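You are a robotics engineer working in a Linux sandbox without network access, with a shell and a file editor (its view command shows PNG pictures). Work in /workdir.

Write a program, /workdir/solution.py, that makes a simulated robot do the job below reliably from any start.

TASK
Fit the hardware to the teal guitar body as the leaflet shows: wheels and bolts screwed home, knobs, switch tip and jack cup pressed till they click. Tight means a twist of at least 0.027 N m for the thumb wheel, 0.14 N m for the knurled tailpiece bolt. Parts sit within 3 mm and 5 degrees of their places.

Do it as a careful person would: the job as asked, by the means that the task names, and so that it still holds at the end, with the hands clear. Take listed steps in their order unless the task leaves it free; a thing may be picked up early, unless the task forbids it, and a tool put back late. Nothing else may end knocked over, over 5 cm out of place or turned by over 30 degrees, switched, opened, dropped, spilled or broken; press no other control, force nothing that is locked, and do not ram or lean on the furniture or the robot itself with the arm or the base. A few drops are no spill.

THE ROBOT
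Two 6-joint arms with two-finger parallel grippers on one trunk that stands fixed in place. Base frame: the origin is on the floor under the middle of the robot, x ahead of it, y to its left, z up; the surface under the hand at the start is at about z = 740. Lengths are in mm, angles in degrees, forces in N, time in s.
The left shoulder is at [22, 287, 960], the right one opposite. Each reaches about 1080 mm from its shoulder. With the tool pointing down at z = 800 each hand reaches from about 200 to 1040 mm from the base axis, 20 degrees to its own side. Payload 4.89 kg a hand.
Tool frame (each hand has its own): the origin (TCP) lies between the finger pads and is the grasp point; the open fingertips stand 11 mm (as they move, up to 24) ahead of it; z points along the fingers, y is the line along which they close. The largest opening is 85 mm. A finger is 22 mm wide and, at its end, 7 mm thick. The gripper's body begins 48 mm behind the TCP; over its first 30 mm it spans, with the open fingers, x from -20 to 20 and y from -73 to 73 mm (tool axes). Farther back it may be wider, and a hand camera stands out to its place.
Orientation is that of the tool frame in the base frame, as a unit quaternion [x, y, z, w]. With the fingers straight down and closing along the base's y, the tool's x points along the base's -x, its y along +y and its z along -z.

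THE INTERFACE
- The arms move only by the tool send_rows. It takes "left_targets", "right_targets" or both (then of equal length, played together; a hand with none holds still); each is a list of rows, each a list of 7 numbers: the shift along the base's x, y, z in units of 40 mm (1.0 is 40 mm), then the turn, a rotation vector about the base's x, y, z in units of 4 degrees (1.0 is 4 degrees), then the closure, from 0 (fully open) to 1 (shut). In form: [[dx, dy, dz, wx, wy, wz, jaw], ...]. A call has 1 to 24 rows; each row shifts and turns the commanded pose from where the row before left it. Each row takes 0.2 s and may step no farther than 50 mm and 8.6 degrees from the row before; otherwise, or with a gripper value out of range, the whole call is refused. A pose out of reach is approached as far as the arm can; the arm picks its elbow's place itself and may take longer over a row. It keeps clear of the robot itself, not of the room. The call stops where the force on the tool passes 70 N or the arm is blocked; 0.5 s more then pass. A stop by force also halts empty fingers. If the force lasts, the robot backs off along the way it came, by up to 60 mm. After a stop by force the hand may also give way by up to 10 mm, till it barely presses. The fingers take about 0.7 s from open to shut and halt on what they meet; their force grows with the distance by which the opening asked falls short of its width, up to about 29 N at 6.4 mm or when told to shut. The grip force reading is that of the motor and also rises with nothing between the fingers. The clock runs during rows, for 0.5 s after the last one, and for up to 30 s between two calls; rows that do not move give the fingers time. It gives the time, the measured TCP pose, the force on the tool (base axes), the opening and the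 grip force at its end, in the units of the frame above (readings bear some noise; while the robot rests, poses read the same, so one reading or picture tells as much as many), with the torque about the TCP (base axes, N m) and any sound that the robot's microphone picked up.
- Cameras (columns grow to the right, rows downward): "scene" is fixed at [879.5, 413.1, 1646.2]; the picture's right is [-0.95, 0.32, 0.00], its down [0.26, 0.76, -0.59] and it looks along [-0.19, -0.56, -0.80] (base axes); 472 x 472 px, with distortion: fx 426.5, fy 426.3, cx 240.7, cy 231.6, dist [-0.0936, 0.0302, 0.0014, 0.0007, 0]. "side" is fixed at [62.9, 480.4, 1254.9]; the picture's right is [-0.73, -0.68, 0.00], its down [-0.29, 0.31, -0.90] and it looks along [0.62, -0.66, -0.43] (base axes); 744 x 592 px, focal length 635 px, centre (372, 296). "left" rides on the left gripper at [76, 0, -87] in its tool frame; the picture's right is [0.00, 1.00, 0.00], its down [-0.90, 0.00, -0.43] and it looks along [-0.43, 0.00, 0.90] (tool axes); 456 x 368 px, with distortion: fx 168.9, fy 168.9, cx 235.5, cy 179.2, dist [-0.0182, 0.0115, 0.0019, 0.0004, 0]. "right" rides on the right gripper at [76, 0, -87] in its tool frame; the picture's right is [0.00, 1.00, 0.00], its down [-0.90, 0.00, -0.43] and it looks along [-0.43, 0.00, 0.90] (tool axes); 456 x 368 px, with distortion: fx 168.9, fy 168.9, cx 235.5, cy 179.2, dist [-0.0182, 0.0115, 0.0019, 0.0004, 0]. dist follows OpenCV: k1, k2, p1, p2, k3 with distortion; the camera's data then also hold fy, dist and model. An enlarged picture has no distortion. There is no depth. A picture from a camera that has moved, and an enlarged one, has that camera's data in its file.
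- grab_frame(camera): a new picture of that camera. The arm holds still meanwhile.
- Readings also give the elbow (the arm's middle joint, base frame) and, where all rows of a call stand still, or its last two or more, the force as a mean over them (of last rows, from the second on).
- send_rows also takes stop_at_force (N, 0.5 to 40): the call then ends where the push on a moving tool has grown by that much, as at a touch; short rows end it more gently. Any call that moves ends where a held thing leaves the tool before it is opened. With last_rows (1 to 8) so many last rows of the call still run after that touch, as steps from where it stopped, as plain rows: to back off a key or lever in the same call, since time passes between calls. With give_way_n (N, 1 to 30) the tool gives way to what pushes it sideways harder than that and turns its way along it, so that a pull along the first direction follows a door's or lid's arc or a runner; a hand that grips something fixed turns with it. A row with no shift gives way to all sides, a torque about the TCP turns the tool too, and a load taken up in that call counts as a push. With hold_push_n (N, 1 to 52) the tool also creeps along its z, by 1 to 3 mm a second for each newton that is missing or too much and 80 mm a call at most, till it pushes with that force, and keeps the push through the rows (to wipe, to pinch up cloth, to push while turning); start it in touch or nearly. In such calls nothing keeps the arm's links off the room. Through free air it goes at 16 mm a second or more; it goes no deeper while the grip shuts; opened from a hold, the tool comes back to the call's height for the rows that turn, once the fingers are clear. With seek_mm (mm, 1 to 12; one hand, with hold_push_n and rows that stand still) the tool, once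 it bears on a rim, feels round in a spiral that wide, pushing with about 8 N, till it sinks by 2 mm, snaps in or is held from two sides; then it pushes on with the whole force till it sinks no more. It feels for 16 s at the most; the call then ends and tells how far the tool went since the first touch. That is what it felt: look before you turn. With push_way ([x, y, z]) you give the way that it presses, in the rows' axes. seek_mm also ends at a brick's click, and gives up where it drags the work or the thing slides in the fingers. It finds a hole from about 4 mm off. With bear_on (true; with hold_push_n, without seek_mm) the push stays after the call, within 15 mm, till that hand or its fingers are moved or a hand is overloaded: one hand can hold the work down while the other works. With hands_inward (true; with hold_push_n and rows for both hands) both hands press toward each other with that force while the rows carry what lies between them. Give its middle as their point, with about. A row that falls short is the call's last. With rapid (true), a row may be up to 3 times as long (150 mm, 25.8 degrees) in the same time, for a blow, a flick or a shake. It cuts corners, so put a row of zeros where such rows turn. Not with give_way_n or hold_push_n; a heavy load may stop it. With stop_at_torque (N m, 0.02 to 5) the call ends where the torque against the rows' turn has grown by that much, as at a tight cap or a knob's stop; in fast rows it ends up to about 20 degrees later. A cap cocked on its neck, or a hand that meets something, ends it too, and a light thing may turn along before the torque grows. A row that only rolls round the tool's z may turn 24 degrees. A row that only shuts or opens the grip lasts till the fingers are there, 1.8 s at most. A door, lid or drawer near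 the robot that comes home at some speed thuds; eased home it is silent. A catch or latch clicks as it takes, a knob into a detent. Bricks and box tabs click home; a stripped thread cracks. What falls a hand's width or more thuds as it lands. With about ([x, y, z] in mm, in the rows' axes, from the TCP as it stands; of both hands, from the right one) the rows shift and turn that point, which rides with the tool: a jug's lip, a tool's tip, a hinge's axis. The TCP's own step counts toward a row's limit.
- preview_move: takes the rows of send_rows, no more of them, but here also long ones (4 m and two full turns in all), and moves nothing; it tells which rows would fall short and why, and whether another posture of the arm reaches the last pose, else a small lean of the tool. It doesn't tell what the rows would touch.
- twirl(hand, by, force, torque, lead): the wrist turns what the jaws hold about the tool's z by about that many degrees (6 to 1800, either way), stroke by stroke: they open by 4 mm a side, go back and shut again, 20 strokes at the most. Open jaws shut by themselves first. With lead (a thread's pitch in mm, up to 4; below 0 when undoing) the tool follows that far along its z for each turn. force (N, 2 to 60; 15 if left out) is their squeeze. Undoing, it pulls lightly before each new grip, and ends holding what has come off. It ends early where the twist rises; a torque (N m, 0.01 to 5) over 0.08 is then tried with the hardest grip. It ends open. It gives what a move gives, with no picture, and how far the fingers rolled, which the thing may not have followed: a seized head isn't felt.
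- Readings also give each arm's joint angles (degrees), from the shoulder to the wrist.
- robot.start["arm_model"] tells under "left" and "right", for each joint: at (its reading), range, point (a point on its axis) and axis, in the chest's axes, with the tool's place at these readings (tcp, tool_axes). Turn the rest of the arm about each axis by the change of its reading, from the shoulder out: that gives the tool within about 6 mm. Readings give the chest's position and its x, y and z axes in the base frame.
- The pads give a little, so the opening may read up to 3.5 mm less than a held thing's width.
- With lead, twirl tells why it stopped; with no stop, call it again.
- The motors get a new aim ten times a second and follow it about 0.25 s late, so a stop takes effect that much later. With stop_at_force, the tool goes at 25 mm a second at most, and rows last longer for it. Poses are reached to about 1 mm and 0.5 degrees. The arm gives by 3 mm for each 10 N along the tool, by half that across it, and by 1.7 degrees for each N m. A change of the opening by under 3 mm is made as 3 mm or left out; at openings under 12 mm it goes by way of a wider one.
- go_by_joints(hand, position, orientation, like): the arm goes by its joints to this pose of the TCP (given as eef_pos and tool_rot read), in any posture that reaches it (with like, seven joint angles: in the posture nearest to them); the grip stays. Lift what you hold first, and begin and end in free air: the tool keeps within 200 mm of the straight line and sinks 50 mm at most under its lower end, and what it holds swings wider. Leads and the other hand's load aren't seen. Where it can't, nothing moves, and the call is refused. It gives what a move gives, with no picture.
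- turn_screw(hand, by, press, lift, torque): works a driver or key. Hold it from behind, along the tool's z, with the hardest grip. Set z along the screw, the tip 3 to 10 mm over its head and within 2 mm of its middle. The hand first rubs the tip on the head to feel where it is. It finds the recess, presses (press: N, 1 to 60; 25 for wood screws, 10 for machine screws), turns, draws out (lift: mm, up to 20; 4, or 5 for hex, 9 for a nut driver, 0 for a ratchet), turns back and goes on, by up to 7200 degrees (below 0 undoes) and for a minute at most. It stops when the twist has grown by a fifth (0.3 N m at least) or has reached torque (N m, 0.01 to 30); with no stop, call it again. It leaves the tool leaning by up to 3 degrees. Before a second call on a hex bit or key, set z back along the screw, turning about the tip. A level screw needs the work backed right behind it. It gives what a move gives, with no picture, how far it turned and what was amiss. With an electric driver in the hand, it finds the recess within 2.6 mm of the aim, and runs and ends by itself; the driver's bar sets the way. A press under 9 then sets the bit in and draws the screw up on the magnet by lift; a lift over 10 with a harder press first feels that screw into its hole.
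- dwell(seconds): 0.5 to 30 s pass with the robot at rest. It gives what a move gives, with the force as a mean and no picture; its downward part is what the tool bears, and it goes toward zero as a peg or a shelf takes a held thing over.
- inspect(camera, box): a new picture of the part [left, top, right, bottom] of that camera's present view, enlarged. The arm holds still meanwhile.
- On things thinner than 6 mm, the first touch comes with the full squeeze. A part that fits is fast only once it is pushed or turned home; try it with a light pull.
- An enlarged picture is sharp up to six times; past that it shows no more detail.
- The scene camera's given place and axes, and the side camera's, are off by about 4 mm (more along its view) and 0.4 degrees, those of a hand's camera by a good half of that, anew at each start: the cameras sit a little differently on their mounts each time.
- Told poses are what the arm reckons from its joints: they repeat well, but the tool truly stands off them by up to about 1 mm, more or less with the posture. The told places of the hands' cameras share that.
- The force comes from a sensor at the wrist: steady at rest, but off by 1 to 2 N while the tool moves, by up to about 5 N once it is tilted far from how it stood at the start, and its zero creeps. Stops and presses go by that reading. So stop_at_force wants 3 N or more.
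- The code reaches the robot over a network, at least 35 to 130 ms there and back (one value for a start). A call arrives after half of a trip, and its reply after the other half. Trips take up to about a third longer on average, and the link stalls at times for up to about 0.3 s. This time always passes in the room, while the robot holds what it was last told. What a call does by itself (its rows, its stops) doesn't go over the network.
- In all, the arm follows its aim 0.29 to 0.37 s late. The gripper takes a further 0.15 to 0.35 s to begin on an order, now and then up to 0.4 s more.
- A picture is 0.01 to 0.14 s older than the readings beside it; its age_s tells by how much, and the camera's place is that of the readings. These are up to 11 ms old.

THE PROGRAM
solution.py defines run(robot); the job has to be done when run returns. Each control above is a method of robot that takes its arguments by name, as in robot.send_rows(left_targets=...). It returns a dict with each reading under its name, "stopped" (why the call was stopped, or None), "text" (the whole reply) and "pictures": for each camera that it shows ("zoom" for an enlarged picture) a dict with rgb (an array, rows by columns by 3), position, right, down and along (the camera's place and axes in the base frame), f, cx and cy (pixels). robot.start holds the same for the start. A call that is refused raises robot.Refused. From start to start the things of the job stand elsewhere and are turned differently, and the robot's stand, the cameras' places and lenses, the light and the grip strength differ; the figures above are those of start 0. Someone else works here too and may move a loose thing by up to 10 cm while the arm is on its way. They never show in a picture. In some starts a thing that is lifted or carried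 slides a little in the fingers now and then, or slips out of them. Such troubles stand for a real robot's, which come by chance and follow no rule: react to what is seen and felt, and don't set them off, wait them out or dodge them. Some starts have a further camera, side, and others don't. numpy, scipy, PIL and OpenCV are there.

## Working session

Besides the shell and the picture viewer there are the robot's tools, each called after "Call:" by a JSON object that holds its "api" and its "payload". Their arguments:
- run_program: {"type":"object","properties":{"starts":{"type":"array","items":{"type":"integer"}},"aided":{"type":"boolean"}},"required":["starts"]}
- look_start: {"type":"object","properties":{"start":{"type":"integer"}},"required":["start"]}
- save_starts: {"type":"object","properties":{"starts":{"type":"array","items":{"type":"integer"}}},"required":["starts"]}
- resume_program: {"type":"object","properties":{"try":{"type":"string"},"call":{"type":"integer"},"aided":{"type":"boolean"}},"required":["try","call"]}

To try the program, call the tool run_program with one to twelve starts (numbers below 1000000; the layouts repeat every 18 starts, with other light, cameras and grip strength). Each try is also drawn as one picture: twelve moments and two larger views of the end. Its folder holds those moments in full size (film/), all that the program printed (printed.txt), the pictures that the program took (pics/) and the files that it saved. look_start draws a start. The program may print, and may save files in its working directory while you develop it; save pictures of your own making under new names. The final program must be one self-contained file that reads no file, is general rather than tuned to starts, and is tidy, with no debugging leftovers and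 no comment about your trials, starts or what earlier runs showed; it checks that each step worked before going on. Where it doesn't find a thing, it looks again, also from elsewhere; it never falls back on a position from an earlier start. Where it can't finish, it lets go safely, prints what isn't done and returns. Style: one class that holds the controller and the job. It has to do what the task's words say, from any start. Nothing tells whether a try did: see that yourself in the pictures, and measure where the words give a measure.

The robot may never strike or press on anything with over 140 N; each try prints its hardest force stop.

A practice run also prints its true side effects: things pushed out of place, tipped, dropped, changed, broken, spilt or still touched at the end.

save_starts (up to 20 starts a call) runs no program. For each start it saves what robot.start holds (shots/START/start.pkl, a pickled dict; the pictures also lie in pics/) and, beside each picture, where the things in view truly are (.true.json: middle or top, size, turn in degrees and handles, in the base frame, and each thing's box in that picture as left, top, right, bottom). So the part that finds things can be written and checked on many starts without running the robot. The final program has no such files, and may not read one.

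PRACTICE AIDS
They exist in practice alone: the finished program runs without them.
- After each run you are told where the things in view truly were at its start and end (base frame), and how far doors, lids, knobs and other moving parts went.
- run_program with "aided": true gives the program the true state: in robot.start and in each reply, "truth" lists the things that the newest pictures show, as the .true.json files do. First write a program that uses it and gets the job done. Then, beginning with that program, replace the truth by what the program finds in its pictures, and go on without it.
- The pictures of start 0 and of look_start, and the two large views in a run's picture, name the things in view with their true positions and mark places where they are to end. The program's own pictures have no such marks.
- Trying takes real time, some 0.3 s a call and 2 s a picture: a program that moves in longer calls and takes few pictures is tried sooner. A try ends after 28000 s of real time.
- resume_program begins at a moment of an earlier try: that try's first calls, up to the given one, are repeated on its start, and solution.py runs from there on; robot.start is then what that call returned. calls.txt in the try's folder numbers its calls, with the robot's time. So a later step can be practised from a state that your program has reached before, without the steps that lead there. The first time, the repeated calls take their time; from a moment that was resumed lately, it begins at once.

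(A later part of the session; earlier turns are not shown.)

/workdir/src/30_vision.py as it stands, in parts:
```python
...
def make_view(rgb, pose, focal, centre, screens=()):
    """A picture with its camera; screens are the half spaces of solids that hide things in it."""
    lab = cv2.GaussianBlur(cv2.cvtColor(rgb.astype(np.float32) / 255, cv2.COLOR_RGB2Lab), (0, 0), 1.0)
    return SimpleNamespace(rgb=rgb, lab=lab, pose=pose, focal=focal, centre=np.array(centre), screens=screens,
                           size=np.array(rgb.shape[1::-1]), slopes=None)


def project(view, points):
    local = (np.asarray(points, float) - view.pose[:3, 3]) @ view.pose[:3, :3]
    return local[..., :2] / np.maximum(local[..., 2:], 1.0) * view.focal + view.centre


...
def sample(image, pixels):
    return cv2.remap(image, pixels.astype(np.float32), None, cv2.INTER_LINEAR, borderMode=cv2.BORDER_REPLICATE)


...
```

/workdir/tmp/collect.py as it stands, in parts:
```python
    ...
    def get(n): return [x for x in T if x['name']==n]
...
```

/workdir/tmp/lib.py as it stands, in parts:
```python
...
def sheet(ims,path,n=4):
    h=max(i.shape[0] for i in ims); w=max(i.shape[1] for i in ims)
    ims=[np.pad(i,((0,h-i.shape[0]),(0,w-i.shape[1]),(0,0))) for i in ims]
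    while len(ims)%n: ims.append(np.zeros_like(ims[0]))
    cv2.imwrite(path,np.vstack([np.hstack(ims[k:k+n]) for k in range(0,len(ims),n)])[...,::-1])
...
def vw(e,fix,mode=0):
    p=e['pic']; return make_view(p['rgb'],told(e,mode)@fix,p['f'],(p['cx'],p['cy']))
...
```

View /workdir/tmp/b.png

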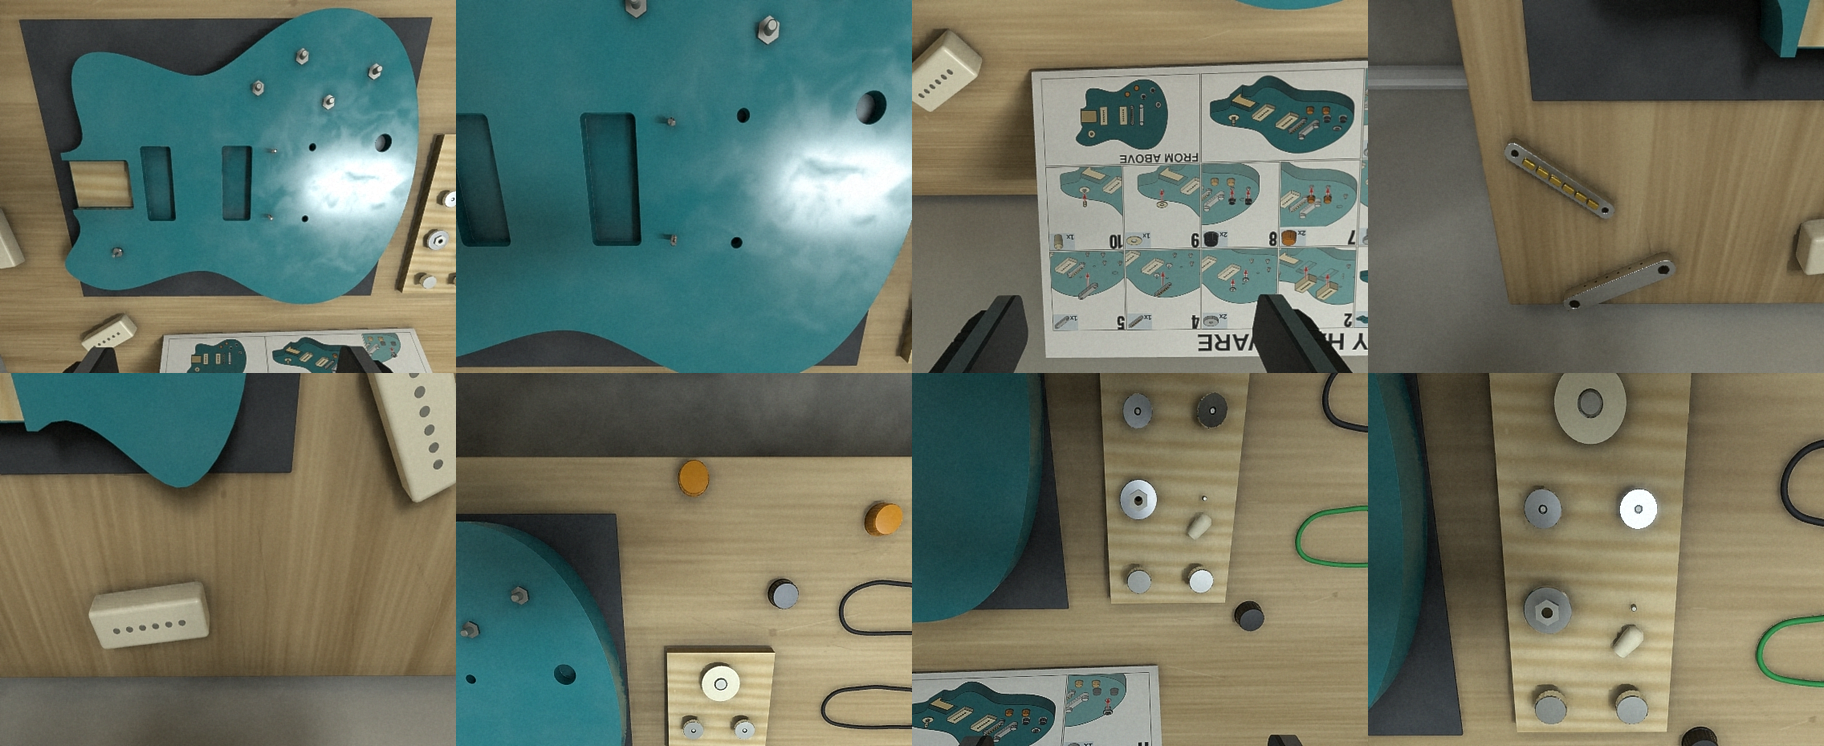

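View /workdir/tmp/a.png

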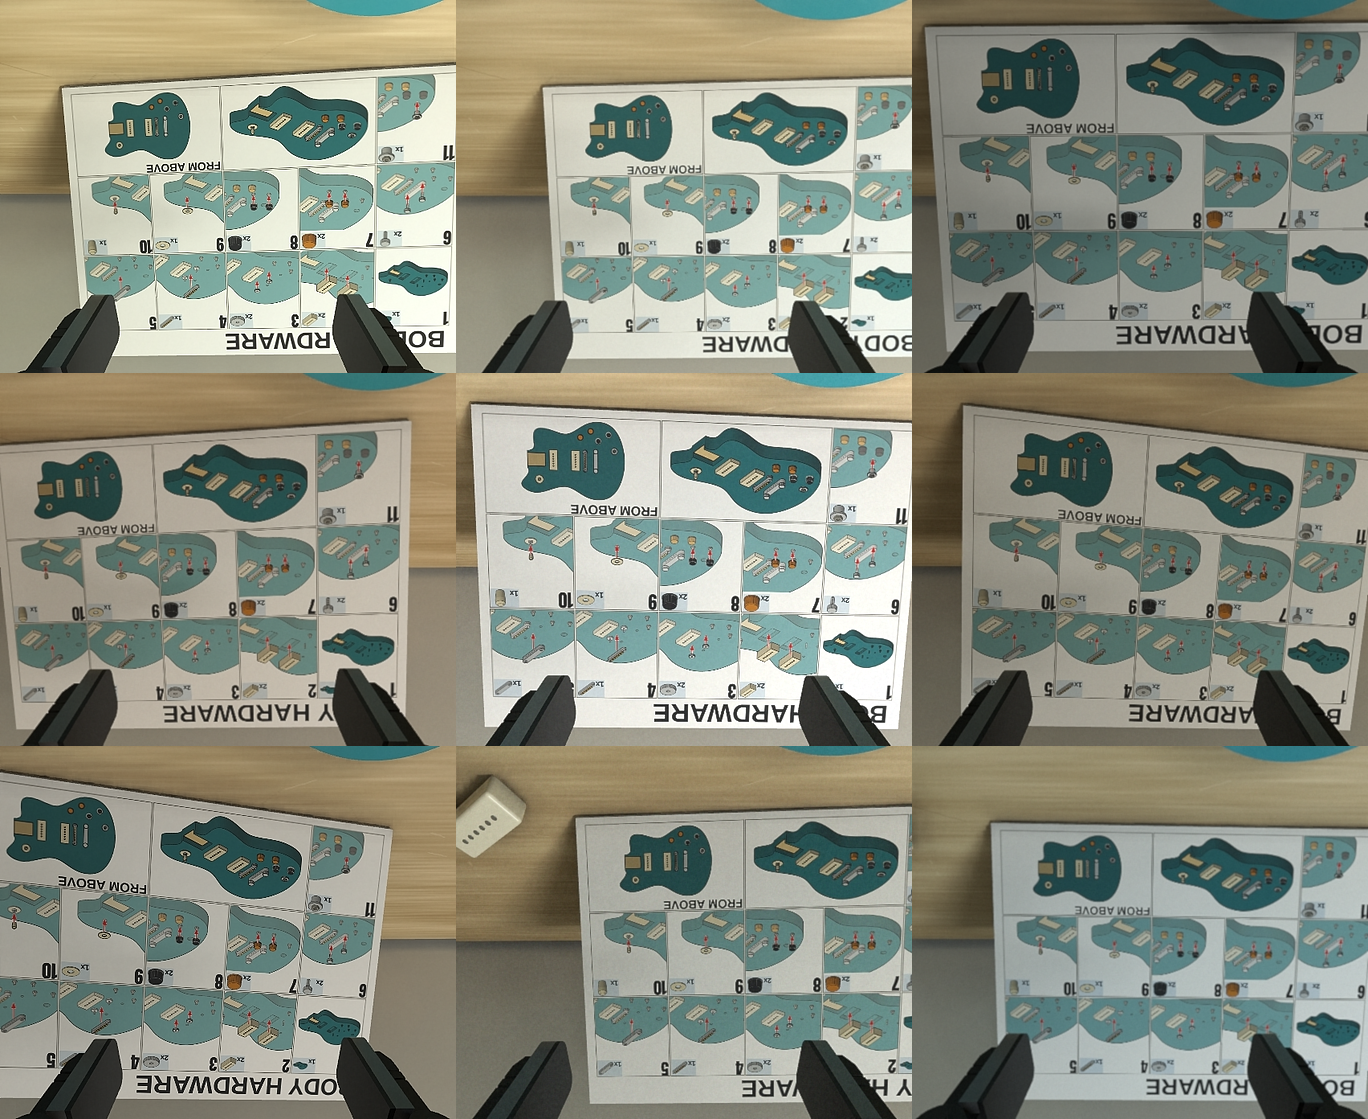

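Call:
{"api": "run_program", "payload": {"starts": [27,28,29,30,31,32,33,34,35], "aided": true}}

```text
start 27: the program ran to its end; ended at 37 s after 28 calls; force stops 0; side effects: none; picture: runs/009_start27/film.png
truly, at the start (base frame, mm): cream pickup middle [857.0, -498.0, 754.0], turned -90.0 degrees; cream pickup middle [853.0, -579.0, 754.0], turned 17.0 degrees; six-saddle bridge middle [607.0, -525.0, 746.0], turned -156.0 degrees; tailpiece middle [704.0, -538.0, 746.0], turned -102.0 degrees; cream switch ring middle [732.0, 95.0, 765.0], turned -90.0 degrees; thumb wheel middle [780.0, 120.0, 766.0], turned -90.0 degrees; knurled tailpiece bolt middle [895.0, 120.0, 758.0], turned -90.0 degrees; orange ribbed knob middle [656.0, 111.0, 748.0], turned -147.0 degrees; black ribbed knob middle [588.0, 236.0, 748.0], turned -121.0 degrees; thumb wheel middle [780.0, 70.0, 766.0], turned -90.0 degrees; knurled tailpiece bolt middle [895.0, 70.0, 758.0], turned -90.0 degrees; orange ribbed knob middle [608.0, 111.0, 748.0], turned -20.0 degrees; black ribbed knob middle [564.0, -35.0, 748.0], turned 134.0 degrees; cream switch tip middle [756.0, 137.0, 761.0], turned 0.0 degrees; jack cup middle [835.0, 70.0, 759.0], turned -90.0 degrees; black lead middle [669.0, 266.0, 743.0]
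truly, at the end (base frame, mm): cream pickup middle [857.0, -498.0, 754.0], turned -90.0 degrees; cream pickup middle [853.0, -579.0, 754.0], turned 17.0 degrees; six-saddle bridge middle [607.0, -525.0, 746.0], turned -156.0 degrees; tailpiece middle [704.0, -538.0, 746.0], turned -102.0 degrees; cream switch ring middle [732.0, 95.0, 765.0], turned -90.0 degrees; thumb wheel middle [780.0, 120.0, 766.0], turned -90.0 degrees; knurled tailpiece bolt middle [895.0, 120.0, 758.0], turned -90.0 degrees; orange ribbed knob middle [656.0, 111.0, 748.0], turned -147.0 degrees; black ribbed knob middle [588.0, 236.0, 748.0], turned -121.0 degrees; thumb wheel middle [780.0, 70.0, 766.0], turned -90.0 degrees; knurled tailpiece bolt middle [895.0, 70.0, 758.0], turned -90.0 degrees; orange ribbed knob middle [608.0, 111.0, 748.0], turned -20.0 degrees; black ribbed knob middle [564.0, -35.0, 748.0], turned 134.0 degrees; cream switch tip middle [756.0, 137.0, 761.0], turned 0.0 degrees; jack cup middle [835.0, 70.0, 759.0], turned -90.0 degrees; green lead middle [869.0, 266.0, 743.0]

start 28: the program ran to its end; ended at 38 s after 28 calls; force stops 0; side effects: none; picture: runs/009_start28/film.png
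truly, at the start (base frame, mm): cream pickup middle [744.0, -494.0, 754.0], turned -126.0 degrees; cream pickup middle [850.0, -497.0, 754.0], turned 167.0 degrees; six-saddle bridge middle [590.0, -465.0, 746.0], turned 123.0 degrees; tailpiece middle [609.0, -539.0, 746.0], turned -79.0 degrees; cream switch ring middle [682.0, 145.0, 765.0], turned -90.0 degrees; thumb wheel middle [730.0, 170.0, 766.0], turned -90.0 degrees; knurled tailpiece bolt middle [845.0, 170.0, 758.0], turned -90.0 degrees; orange ribbed knob middle [610.0, 162.0, 748.0], turned -13.0 degrees; black ribbed knob middle [517.0, 27.0, 748.0], turned -92.0 degrees; thumb wheel middle [730.0, 120.0, 766.0], turned -90.0 degrees; knurled tailpiece bolt middle [845.0, 120.0, 758.0], turned -90.0 degrees; orange ribbed knob middle [595.0, 103.0, 748.0], turned -1.0 degrees; black ribbed knob middle [853.0, 232.0, 748.0], turned -18.0 degrees; cream switch tip middle [785.0, 170.0, 765.0], turned -90.0 degrees; jack cup middle [785.0, 120.0, 759.0], turned -90.0 degrees; black lead middle [719.0, 316.0, 743.0]
truly, at the end (base frame, mm): cream pickup middle [744.0, -494.0, 754.0], turned -126.0 degrees; cream pickup middle [850.0, -497.0, 754.0], turned 167.0 degrees; six-saddle bridge middle [590.0, -465.0, 746.0], turned 123.0 degrees; tailpiece middle [609.0, -539.0, 746.0], turned -79.0 degrees; cream switch ring middle [682.0, 145.0, 765.0], turned -90.0 degrees; thumb wheel middle [730.0, 170.0, 766.0], turned -90.0 degrees; knurled tailpiece bolt middle [845.0, 170.0, 758.0], turned -90.0 degrees; orange ribbed knob middle [610.0, 162.0, 748.0], turned -13.0 degrees; black ribbed knob middle [517.0, 27.0, 748.0], turned -92.0 degrees; thumb wheel middle [730.0, 120.0, 766.0], turned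 -90.0 degrees; knurled tailpiece bolt middle [845.0, 120.0, 758.0], turned -90.0 degrees; orange ribbed knob middle [595.0, 103.0, 748.0], turned -1.0 degrees; black ribbed knob middle [853.0, 232.0, 748.0], turned -18.0 degrees; cream switch tip middle [785.0, 170.0, 765.0], turned -90.0 degrees; jack cup middle [785.0, 120.0, 759.0], turned -90.0 degrees; green lead middle [819.0, 316.0, 743.0]

start 29: the program ran to its end; ended at 36 s after 28 calls; force stops 0; side effects: none; picture: runs/009_start29/film.png
truly, at the start (base frame, mm): cream pickup middle [1018.0, -387.0, 754.0], turned 54.0 degrees; cream pickup middle [857.0, -501.0, 754.0], turned -61.0 degrees; six-saddle bridge middle [641.0, -476.0, 746.0], turned -122.0 degrees; tailpiece middle [768.0, -499.0, 746.0], turned -174.0 degrees; cream switch ring middle [732.0, 145.0, 765.0], turned -90.0 degrees; thumb wheel middle [780.0, 170.0, 766.0], turned -90.0 degrees; knurled tailpiece bolt middle [895.0, 170.0, 758.0], turned -90.0 degrees; orange ribbed knob middle [622.0, 266.0, 748.0], turned 154.0 degrees; black ribbed knob middle [564.0, -35.0, 748.0], turned -144.0 degrees; thumb wheel middle [792.0, 125.0, 763.0], turned -85.0 degrees; knurled tailpiece bolt middle [895.0, 120.0, 758.0], turned -90.0 degrees; orange ribbed knob middle [756.0, 82.0, 748.0], turned 162.0 degrees; black ribbed knob middle [634.0, 174.0, 748.0], turned -53.0 degrees; cream switch tip middle [853.0, 168.0, 761.0], turned -62.0 degrees; jack cup middle [835.0, 120.0, 759.0], turned -90.0 degrees; black lead middle [669.0, 316.0, 743.0]
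truly, at the end (base frame, mm): cream pickup middle [1018.0, -387.0, 754.0], turned 54.0 degrees; cream pickup middle [857.0, -501.0, 754.0], turned -61.0 degrees; six-saddle bridge middle [641.0, -476.0, 746.0], turned -122.0 degrees; tailpiece middle [768.0, -499.0, 746.0], turned -174.0 degrees; cream switch ring middle [732.0, 145.0, 765.0], turned -90.0 degrees; thumb wheel middle [780.0, 170.0, 766.0], turned -90.0 degrees; knurled tailpiece bolt middle [895.0, 170.0, 758.0], turned -90.0 degrees; orange ribbed knob middle [622.0, 266.0, 748.0], turned 154.0 degrees; black ribbed knob middle [564.0, -35.0, 748.0], turned -144.0 degrees; thumb wheel middle [792.0, 125.0, 763.0], turned -85.0 degrees; knurled tailpiece bolt middle [895.0, 120.0, 758.0], turned -90.0 degrees; orange ribbed knob middle [756.0, 82.0, 748.0], turned 162.0 degrees; black ribbed knob middle [634.0, 174.0, 748.0], turned -53.0 degrees; cream switch tip middle [853.0, 168.0, 761.0], turned -62.0 degrees; jack cup middle [835.0, 120.0, 759.0], turned -90.0 degrees; green lead middle [869.0, 316.0, 743.0]

start 30: the program ran to its end; ended at 37 s after 28 calls; force stops 0; side effects: none; picture: runs/009_start30/film.png
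truly, at the start (base frame, mm): cream pickup middle [662.0, -573.0, 754.0], turned -176.0 degrees; cream pickup middle [824.0, -581.0, 754.0], turned 63.0 degrees; six-saddle bridge middle [480.0, -549.0, 746.0], turned -88.0 degrees; tailpiece middle [558.0, -622.0, 746.0], turned 43.0 degrees; cream switch ring middle [582.0, 45.0, 765.0], turned -90.0 degrees; thumb wheel middle [630.0, 70.0, 766.0], turned -90.0 degrees; knurled tailpiece bolt middle [745.0, 70.0, 758.0], turned -90.0 degrees; orange ribbed knob middle [415.0, -78.0, 748.0], turned -98.0 degrees; black ribbed knob middle [413.0, -178.0, 748.0], turned 140.0 degrees; thumb wheel middle [675.0, 62.0, 758.0], turned -79.0 degrees; knurled tailpiece bolt middle [745.0, 20.0, 758.0], turned -90.0 degrees; orange ribbed knob middle [638.0, 133.0, 748.0], turned 75.0 degrees; black ribbed knob middle [517.0, 16.0, 748.0], turned -142.0 degrees; cream switch tip middle [714.0, 51.0, 761.0], turned -101.0 degrees; jack cup middle [685.0, 20.0, 759.0], turned -90.0 degrees; black lead middle [619.0, 216.0, 743.0]
truly, at the end (base frame, mm): cream pickup middle [662.0, -573.0, 754.0], turned -176.0 degrees; cream pickup middle [824.0, -581.0, 754.0], turned 63.0 degrees; six-saddle bridge middle [480.0, -549.0, 746.0], turned -88.0 degrees; tailpiece middle [558.0, -622.0, 746.0], turned 43.0 degrees; cream switch ring middle [582.0, 45.0, 765.0], turned -90.0 degrees; thumb wheel middle [630.0, 70.0, 766.0], turned -90.0 degrees; knurled tailpiece bolt middle [745.0, 70.0, 758.0], turned -90.0 degrees; orange ribbed knob middle [415.0, -78.0, 748.0], turned -98.0 degrees; black ribbed knob middle [413.0, -178.0, 748.0], turned 140.0 degrees; thumb wheel middle [675.0, 62.0, 758.0], turned -79.0 degrees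; knurled tailpiece bolt middle [745.0, 20.0, 758.0], turned -90.0 degrees; orange ribbed knob middle [638.0, 133.0, 748.0], turned 75.0 degrees; black ribbed knob middle [517.0, 16.0, 748.0], turned -142.0 degrees; cream switch tip middle [714.0, 51.0, 761.0], turned -101.0 degrees; jack cup middle [685.0, 20.0, 759.0], turned -90.0 degrees; green lead middle [719.0, 216.0, 743.0]

start 31: the program ran to its end; ended at 35 s after 28 calls; force stops 0; side effects: none; picture: runs/009_start31/film.png
truly, at the start (base frame, mm): cream pickup middle [628.0, -491.0, 754.0], turned 27.0 degrees; cream pickup middle [957.0, -460.0, 754.0], turned -168.0 degrees; six-saddle bridge middle [530.0, -463.0, 746.0], turned 92.0 degrees; tailpiece middle [504.0, -521.0, 746.0], turned 108.0 degrees; cream switch ring middle [632.0, 145.0, 765.0], turned -90.0 degrees; thumb wheel middle [680.0, 170.0, 766.0], turned -90.0 degrees; knurled tailpiece bolt middle [795.0, 170.0, 758.0], turned -90.0 degrees; orange ribbed knob middle [517.0, 158.0, 748.0], turned -140.0 degrees; black ribbed knob middle [867.0, 181.0, 748.0], turned -76.0 degrees; thumb wheel middle [685.0, 131.0, 763.0], turned -93.0 degrees; knurled tailpiece bolt middle [795.0, 120.0, 758.0], turned -90.0 degrees; orange ribbed knob middle [746.0, 230.0, 748.0], turned 169.0 degrees; black ribbed knob middle [541.0, 227.0, 748.0], turned -41.0 degrees; cream switch tip middle [621.0, 183.0, 761.0], turned -53.0 degrees; jack cup middle [735.0, 120.0, 759.0], turned -90.0 degrees; black lead middle [569.0, 316.0, 743.0]
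truly, at the end (base frame, mm): cream pickup middle [628.0, -491.0, 754.0], turned 27.0 degrees; cream pickup middle [957.0, -460.0, 754.0], turned -168.0 degrees; six-saddle bridge middle [530.0, -463.0, 746.0], turned 92.0 degrees; tailpiece middle [504.0, -521.0, 746.0], turned 108.0 degrees; cream switch ring middle [632.0, 145.0, 765.0], turned -90.0 degrees; thumb wheel middle [680.0, 170.0, 766.0], turned -90.0 degrees; knurled tailpiece bolt middle [795.0, 170.0, 758.0], turned -90.0 degrees; orange ribbed knob middle [517.0, 158.0, 748.0], turned -140.0 degrees; black ribbed knob middle [867.0, 181.0, 748.0], turned -76.0 degrees; thumb wheel middle [685.0, 131.0, 763.0], turned -93.0 degrees; knurled tailpiece bolt middle [795.0, 120.0, 758.0], turned -90.0 degrees; orange ribbed knob middle [746.0, 230.0, 748.0], turned 169.0 degrees; black ribbed knob middle [541.0, 227.0, 748.0], turned -41.0 degrees; cream switch tip middle [621.0, 183.0, 761.0], turned -53.0 degrees; jack cup middle [735.0, 120.0, 759.0], turned -90.0 degrees; green lead middle [769.0, 316.0, 743.0]

start 32: the program ran to its end; ended at 38 s after 28 calls; force stops 0; side effects: none; picture: runs/009_start32/film.png
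truly, at the start (base frame, mm): cream pickup middle [803.0, -443.0, 754.0], turned -92.0 degrees; cream pickup middle [843.0, -527.0, 754.0], turned -150.0 degrees; six-saddle bridge middle [926.0, -471.0, 746.0], turned -29.0 degrees; tailpiece middle [669.0, -493.0, 746.0], turned 129.0 degrees; cream switch ring middle [732.0, 145.0, 765.0], turned -90.0 degrees; thumb wheel middle [780.0, 170.0, 766.0], turned -90.0 degrees; knurled tailpiece bolt middle [895.0, 170.0, 758.0], turned -90.0 degrees; orange ribbed knob middle [592.0, 103.0, 748.0], turned -142.0 degrees; black ribbed knob middle [639.0, 169.0, 748.0], turned -138.0 degrees; thumb wheel middle [780.0, 120.0, 766.0], turned -90.0 degrees; knurled tailpiece bolt middle [895.0, 120.0, 758.0], turned -90.0 degrees; orange ribbed knob middle [699.0, 229.0, 748.0], turned -144.0 degrees; black ribbed knob middle [998.0, 113.0, 748.0], turned -92.0 degrees; cream switch tip middle [771.0, 145.0, 761.0], turned 170.0 degrees; jack cup middle [835.0, 120.0, 759.0], turned -90.0 degrees; black lead middle [669.0, 316.0, 743.0]
truly, at the end (base frame, mm): cream pickup middle [803.0, -443.0, 754.0], turned -92.0 degrees; cream pickup middle [843.0, -527.0, 754.0], turned -150.0 degrees; six-saddle bridge middle [926.0, -471.0, 746.0], turned -29.0 degrees; tailpiece middle [669.0, -493.0, 746.0], turned 129.0 degrees; cream switch ring middle [732.0, 145.0, 765.0], turned -90.0 degrees; thumb wheel middle [780.0, 170.0, 766.0], turned -90.0 degrees; knurled tailpiece bolt middle [895.0, 170.0, 758.0], turned -90.0 degrees; orange ribbed knob middle [592.0, 103.0, 748.0], turned -142.0 degrees; black ribbed knob middle [639.0, 169.0, 748.0], turned -138.0 degrees; thumb wheel middle [780.0, 120.0, 766.0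], turned -90.0 degrees; knurled tailpiece bolt middle [895.0, 120.0, 758.0], turned -90.0 degrees; orange ribbed knob middle [699.0, 229.0, 748.0], turned -144.0 degrees; black ribbed knob middle [998.0, 113.0, 748.0], turned -92.0 degrees; cream switch tip middle [771.0, 145.0, 761.0], turned 170.0 degrees; jack cup middle [835.0, 120.0, 759.0], turned -90.0 degrees; green lead middle [869.0, 316.0, 743.0]

start 33: the program ran to its end; ended at 35 s after 28 calls; force stops 0; side effects: none; picture: runs/009_start33/film.png
truly, at the start (base frame, mm): cream pickup middle [696.0, -717.0, 754.0], turned -142.0 degrees; cream pickup middle [587.0, -727.0, 754.0], turned 176.0 degrees; six-saddle bridge middle [477.0, -684.0, 746.0], turned 52.0 degrees; tailpiece middle [394.0, -698.0, 746.0], turned 14.0 degrees; cream switch ring middle [532.0, -55.0, 765.0], turned -90.0 degrees; thumb wheel middle [580.0, -30.0, 766.0], turned -90.0 degrees; knurled tailpiece bolt middle [695.0, -30.0, 758.0], turned -90.0 degrees; orange ribbed knob middle [460.0, -81.0, 748.0], turned -99.0 degrees; black ribbed knob middle [753.0, -83.0, 748.0], turned -13.0 degrees; thumb wheel middle [580.0, -80.0, 766.0], turned -90.0 degrees; knurled tailpiece bolt middle [695.0, -80.0, 758.0], turned -90.0 degrees; orange ribbed knob middle [525.0, 28.0, 748.0], turned 95.0 degrees; black ribbed knob middle [415.0, -18.0, 748.0], turned -92.0 degrees; cream switch tip middle [558.0, -85.0, 761.0], turned 79.0 degrees; jack cup middle [635.0, -80.0, 759.0], turned -90.0 degrees; black lead middle [569.0, 116.0, 743.0]
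truly, at the end (base frame, mm): cream pickup middle [696.0, -717.0, 754.0], turned -142.0 degrees; cream pickup middle [587.0, -727.0, 754.0], turned 176.0 degrees; six-saddle bridge middle [477.0, -684.0, 746.0], turned 52.0 degrees; tailpiece middle [394.0, -698.0, 746.0], turned 14.0 degrees; cream switch ring middle [532.0, -55.0, 765.0], turned -90.0 degrees; thumb wheel middle [580.0, -30.0, 766.0], turned -90.0 degrees; knurled tailpiece bolt middle [695.0, -30.0, 758.0], turned -90.0 degrees; orange ribbed knob middle [460.0, -81.0, 748.0], turned -99.0 degrees; black ribbed knob middle [753.0, -83.0, 748.0], turned -13.0 degrees; thumb wheel middle [580.0, -80.0, 766.0], turned -90.0 degrees; knurled tailpiece bolt middle [695.0, -80.0, 758.0], turned -90.0 degrees; orange ribbed knob middle [525.0, 28.0, 748.0], turned 95.0 degrees; black ribbed knob middle [415.0, -18.0, 748.0], turned -92.0 degrees; cream switch tip middle [558.0, -85.0, 761.0], turned 79.0 degrees; jack cup middle [635.0, -80.0, 759.0], turned -90.0 degrees; green lead middle [669.0, 116.0, 743.0]

start 34: the program ran to its end; ended at 38 s after 28 calls; force stops 0; side effects: none; picture: runs/009_start34/film.png
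truly, at the start (base frame, mm): cream pickup middle [738.0, -464.0, 754.0], turned -125.0 degrees; cream pickup middle [884.0, -481.0, 754.0], turned 114.0 degrees; six-saddle bridge middle [569.0, -439.0, 746.0], turned -93.0 degrees; tailpiece middle [547.0, -511.0, 746.0], turned -61.0 degrees; cream switch ring middle [632.0, 145.0, 765.0], turned -90.0 degrees; thumb wheel middle [680.0, 170.0, 766.0], turned -90.0 degrees; knurled tailpiece bolt middle [795.0, 170.0, 758.0], turned -90.0 degrees; orange ribbed knob middle [588.0, 216.0, 748.0], turned -112.0 degrees; black ribbed knob middle [504.0, 246.0, 748.0], turned 142.0 degrees; thumb wheel middle [692.0, 131.0, 758.0], turned -96.0 degrees; knurled tailpiece bolt middle [795.0, 120.0, 758.0], turned -90.0 degrees; orange ribbed knob middle [710.0, 253.0, 748.0], turned -114.0 degrees; black ribbed knob middle [501.0, 118.0, 748.0], turned 18.0 degrees; cream switch tip middle [650.0, 74.0, 745.0], turned -10.0 degrees; jack cup middle [735.0, 120.0, 759.0], turned -90.0 degrees; black lead middle [569.0, 316.0, 743.0]
truly, at the end (base frame, mm): cream pickup middle [738.0, -464.0, 754.0], turned -125.0 degrees; cream pickup middle [884.0, -481.0, 754.0], turned 114.0 degrees; six-saddle bridge middle [569.0, -439.0, 746.0], turned -93.0 degrees; tailpiece middle [547.0, -511.0, 746.0], turned -61.0 degrees; cream switch ring middle [632.0, 145.0, 765.0], turned -90.0 degrees; thumb wheel middle [680.0, 170.0, 766.0], turned -90.0 degrees; knurled tailpiece bolt middle [795.0, 170.0, 758.0], turned -90.0 degrees; orange ribbed knob middle [588.0, 216.0, 748.0], turned -112.0 degrees; black ribbed knob middle [504.0, 246.0, 748.0], turned 142.0 degrees; thumb wheel middle [692.0, 131.0, 758.0],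 turned -96.0 degrees; knurled tailpiece bolt middle [795.0, 120.0, 758.0], turned -90.0 degrees; orange ribbed knob middle [710.0, 253.0, 748.0], turned -114.0 degrees; black ribbed knob middle [501.0, 118.0, 748.0], turned 18.0 degrees; cream switch tip middle [650.0, 74.0, 745.0], turned -10.0 degrees; jack cup middle [735.0, 120.0, 759.0], turned -90.0 degrees; green lead middle [769.0, 316.0, 743.0]

start 35: the program ran to its end; ended at 34 s after 28 calls; force stops 0; side effects: none; picture: runs/009_start35/film.png
truly, at the start (base frame, mm): cream pickup middle [878.0, -349.0, 754.0], turned -86.0 degrees; cream pickup middle [692.0, -488.0, 754.0], turned 52.0 degrees; six-saddle bridge middle [860.0, -504.0, 746.0], turned 115.0 degrees; tailpiece middle [548.0, -524.0, 746.0], turned -138.0 degrees; cream switch ring middle [582.0, 145.0, 765.0], turned -90.0 degrees; thumb wheel middle [630.0, 170.0, 766.0], turned -90.0 degrees; knurled tailpiece bolt middle [745.0, 170.0, 758.0], turned -90.0 degrees; orange ribbed knob middle [513.0, 150.0, 748.0], turned -3.0 degrees; black ribbed knob middle [470.0, 270.0, 748.0], turned 9.0 degrees; thumb wheel middle [643.0, 132.0, 758.0], turned -92.0 degrees; knurled tailpiece bolt middle [745.0, 120.0, 758.0], turned -90.0 degrees; orange ribbed knob middle [521.0, 225.0, 748.0], turned -160.0 degrees; black ribbed knob middle [615.0, 222.0, 748.0], turned 47.0 degrees; cream switch tip middle [611.0, 140.0, 761.0], turned -154.0 degrees; jack cup middle [685.0, 120.0, 759.0], turned -90.0 degrees; black lead middle [619.0, 316.0, 743.0]
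truly, at the end (base frame, mm): cream pickup middle [878.0, -349.0, 754.0], turned -86.0 degrees; cream pickup middle [692.0, -488.0, 754.0], turned 52.0 degrees; six-saddle bridge middle [860.0, -504.0, 746.0], turned 115.0 degrees; tailpiece middle [548.0, -524.0, 746.0], turned -138.0 degrees; cream switch ring middle [582.0, 145.0, 765.0], turned -90.0 degrees; thumb wheel middle [630.0, 170.0, 766.0], turned -90.0 degrees; knurled tailpiece bolt middle [745.0, 170.0, 758.0], turned -90.0 degrees; orange ribbed knob middle [513.0, 150.0, 748.0], turned -3.0 degrees; black ribbed knob middle [470.0, 270.0, 748.0], turned 9.0 degrees; thumb wheel middle [643.0, 132.0, 758.0], turned -92.0 degrees; knurled tailpiece bolt middle [745.0, 120.0, 758.0], turned -90.0 degrees; orange ribbed knob middle [521.0, 225.0, 748.0], turned -160.0 degrees; black ribbed knob middle [615.0, 222.0, 748.0], turned 47.0 degrees; cream switch tip middle [611.0, 140.0, 761.0], turned -154.0 degrees; jack cup middle [685.0, 120.0, 759.0], turned -90.0 degrees; green lead middle [719.0, 316.0, 743.0]
```

```bash
cd /workdir; cat > tmp/s2.py <<'EOF'
exec(open('/workdir/tmp/lib.py').read())
ims=[]
for f in sorted(glob.glob('runs/009*/log.pkl')):
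    ims+=[e['pic']['rgb'][::-1,::-1][20:300] for e in pickle.load(open(f,'rb')) if e['name']=='leaflet']
sheet(ims,'tmp/a.png',3)
ims=[]
for f in sorted(glob.glob('runs/00[89]*/log.pkl')):
    ims+=[cv2.resize(e['pics']['scene']['rgb'],(300,300),interpolation=cv2.INTER_AREA) for e in pickle.load(open(f,'rb')) if e['name']=='start']
sheet(ims,'tmp/b.png',6)
EOF
python tmp/s2.py
```

```text
(no output)
```

View /workdir/tmp/a.png

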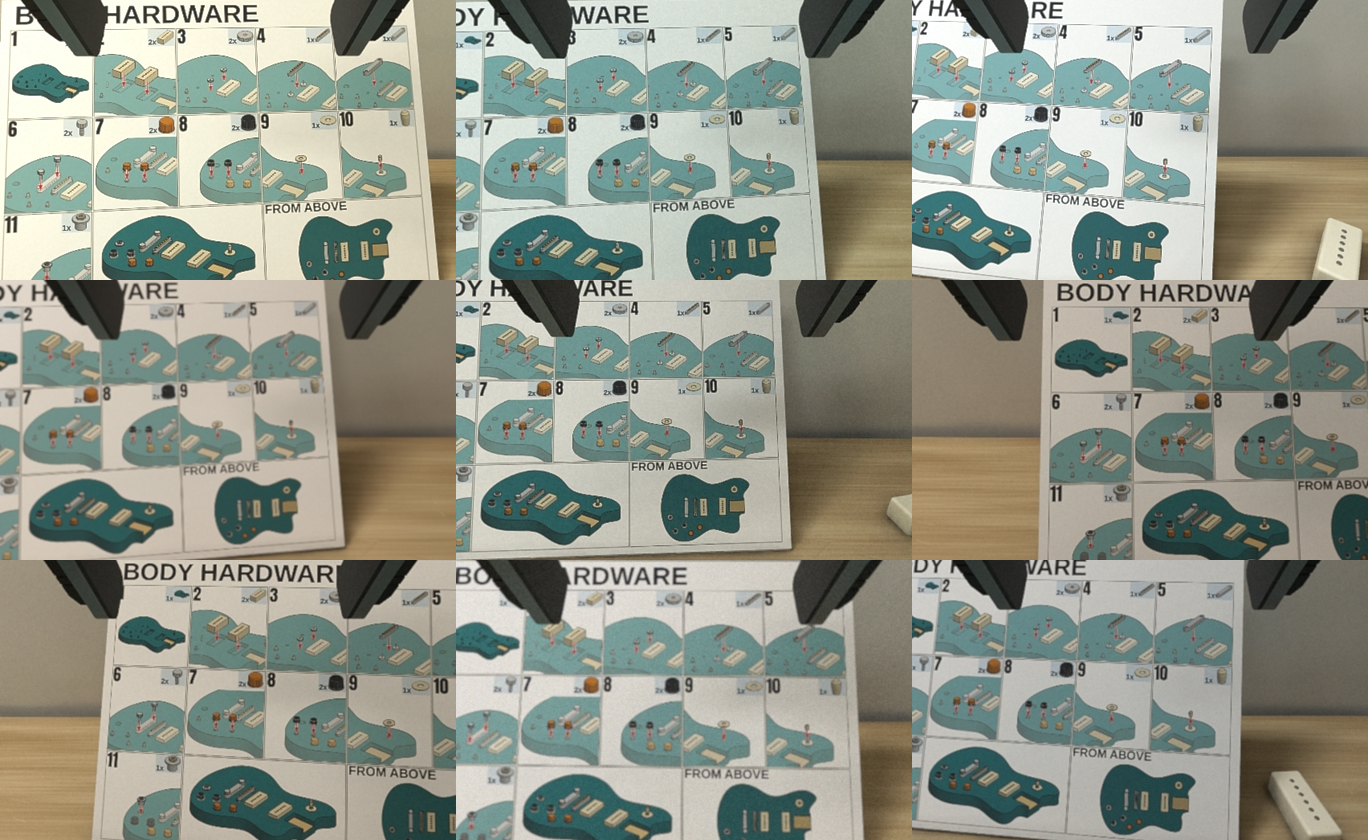

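View /workdir/tmp/b.png

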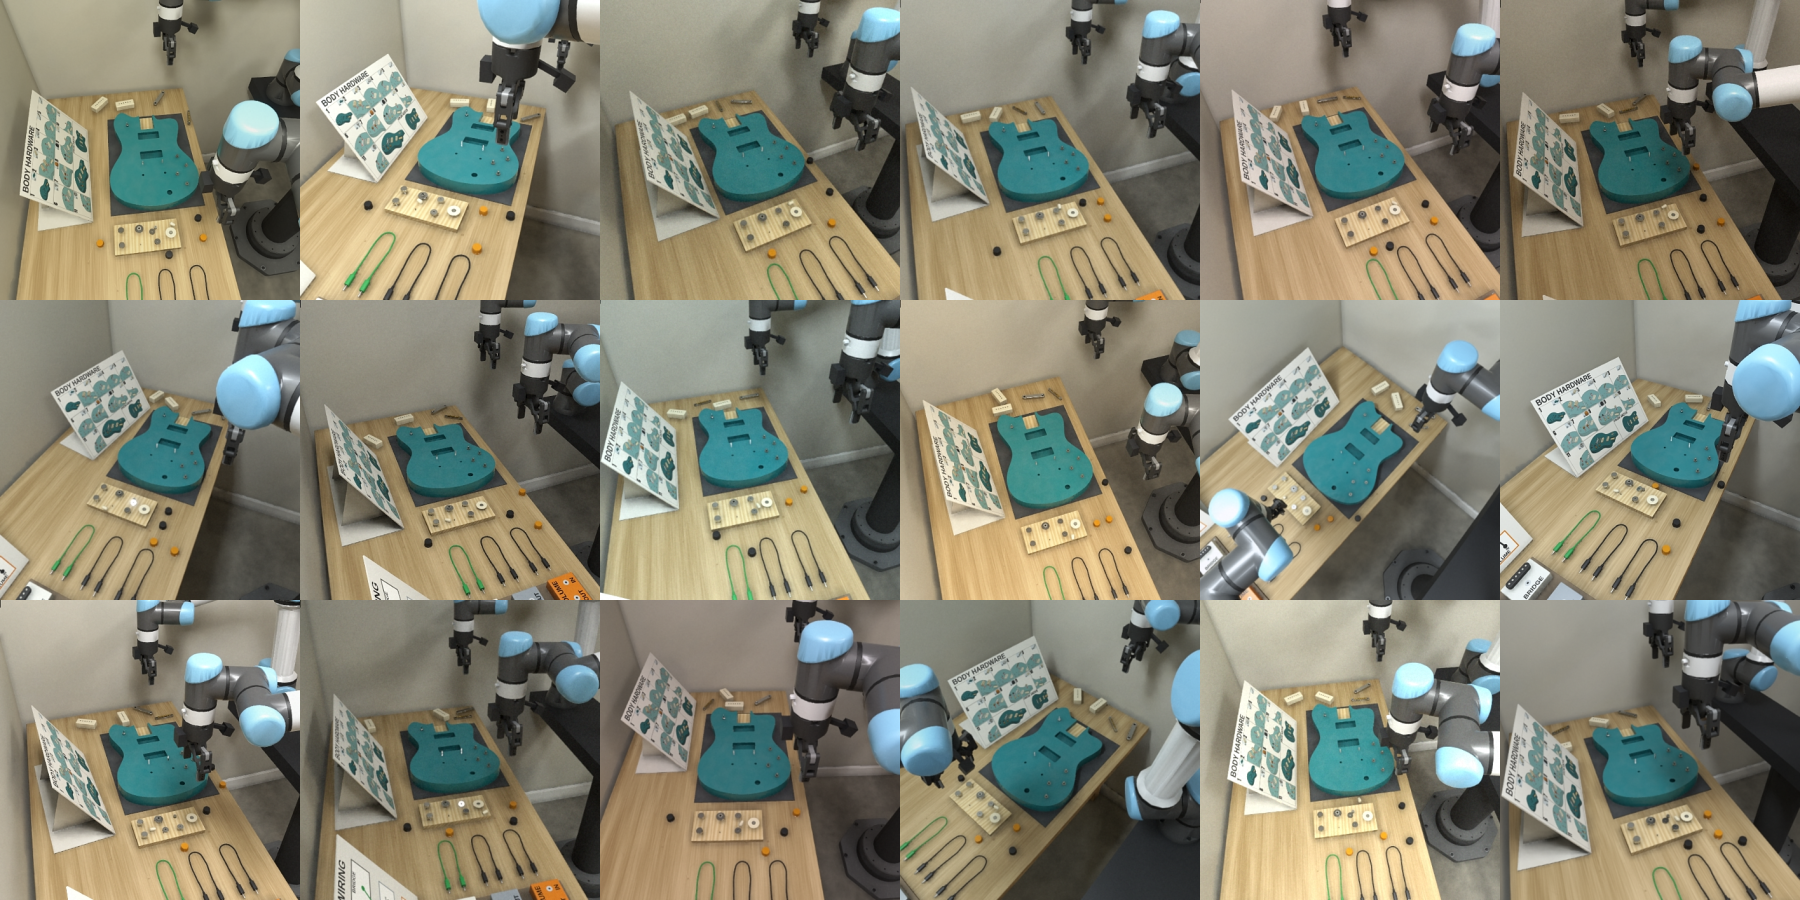

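```bash
cd /workdir; cat >> tmp/lib.py <<'EOF'
def logs(pat='runs/00[89]*'):
    for f in sorted(glob.glob(pat+'/log.pkl')):
        yield int(f.split('start')[1].split('/')[0]),{e['name']:e for e in pickle.load(open(f,'rb'))}
def fixed_view(p):
    T=np.eye(4); T[:3,:3]=np.array([p['right'],p['down'],p['along']]).T; T[:3,3]=p['position']; rgb=p['rgb']
    if p.get('dist') is not None: rgb=cv2.undistort(rgb,np.array([[p['f'],0,p['cx']],[0,p.get('fy',p['f']),p['cy']],[0,0,1]]),np.array(p['dist']))
    return make_view(rgb,T,p['f'],(p['cx'],p['cy']))
EOF
cat > tmp/s3.py <<'EOF'
exec(open('/workdir/tmp/lib.py').read())
ims=[]
for s,L in logs():
    bx,by=L['start']['b']; v=fixed_view(L['start']['pics']['scene'])
    if s==18: print(L['start']['pics']['scene'].keys())
    if s in (19,24,29,33):
        ims.append(cv2.resize(v.rgb,None,fx=2,fy=2,interpolation=cv2.INTER_CUBIC)[60:700,:800])
sheet(ims,'tmp/a.png',2)
ims=[]
for s,L in logs():
    if s in(20,25):
        bx,by=L['start']['b']; v=vw(L['body'],np.eye(4))
        g=np.stack(np.meshgrid(np.arange(-200,200,.5)+bx,np.arange(-360,160,.5)+by+98.7,[785.]),-1)[:,:,0]
        im=sample(v.rgb,project(v,g))
        for x in range(0,800,100): im[:,x]=255
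        for y in range(20,1040,100): im[y]=255
        im[720]=(255,0,0); im[:,400]=(255,0,0)
        ims.append(im)
sheet(ims,'tmp/b.png',2)
EOF
python tmp/s3.py
```

```text
dict_keys(['position', 'right', 'down', 'along', 'f', 'cx', 'cy', 'fy', 'dist', 'model', 'age_s', 'rgb'])
```

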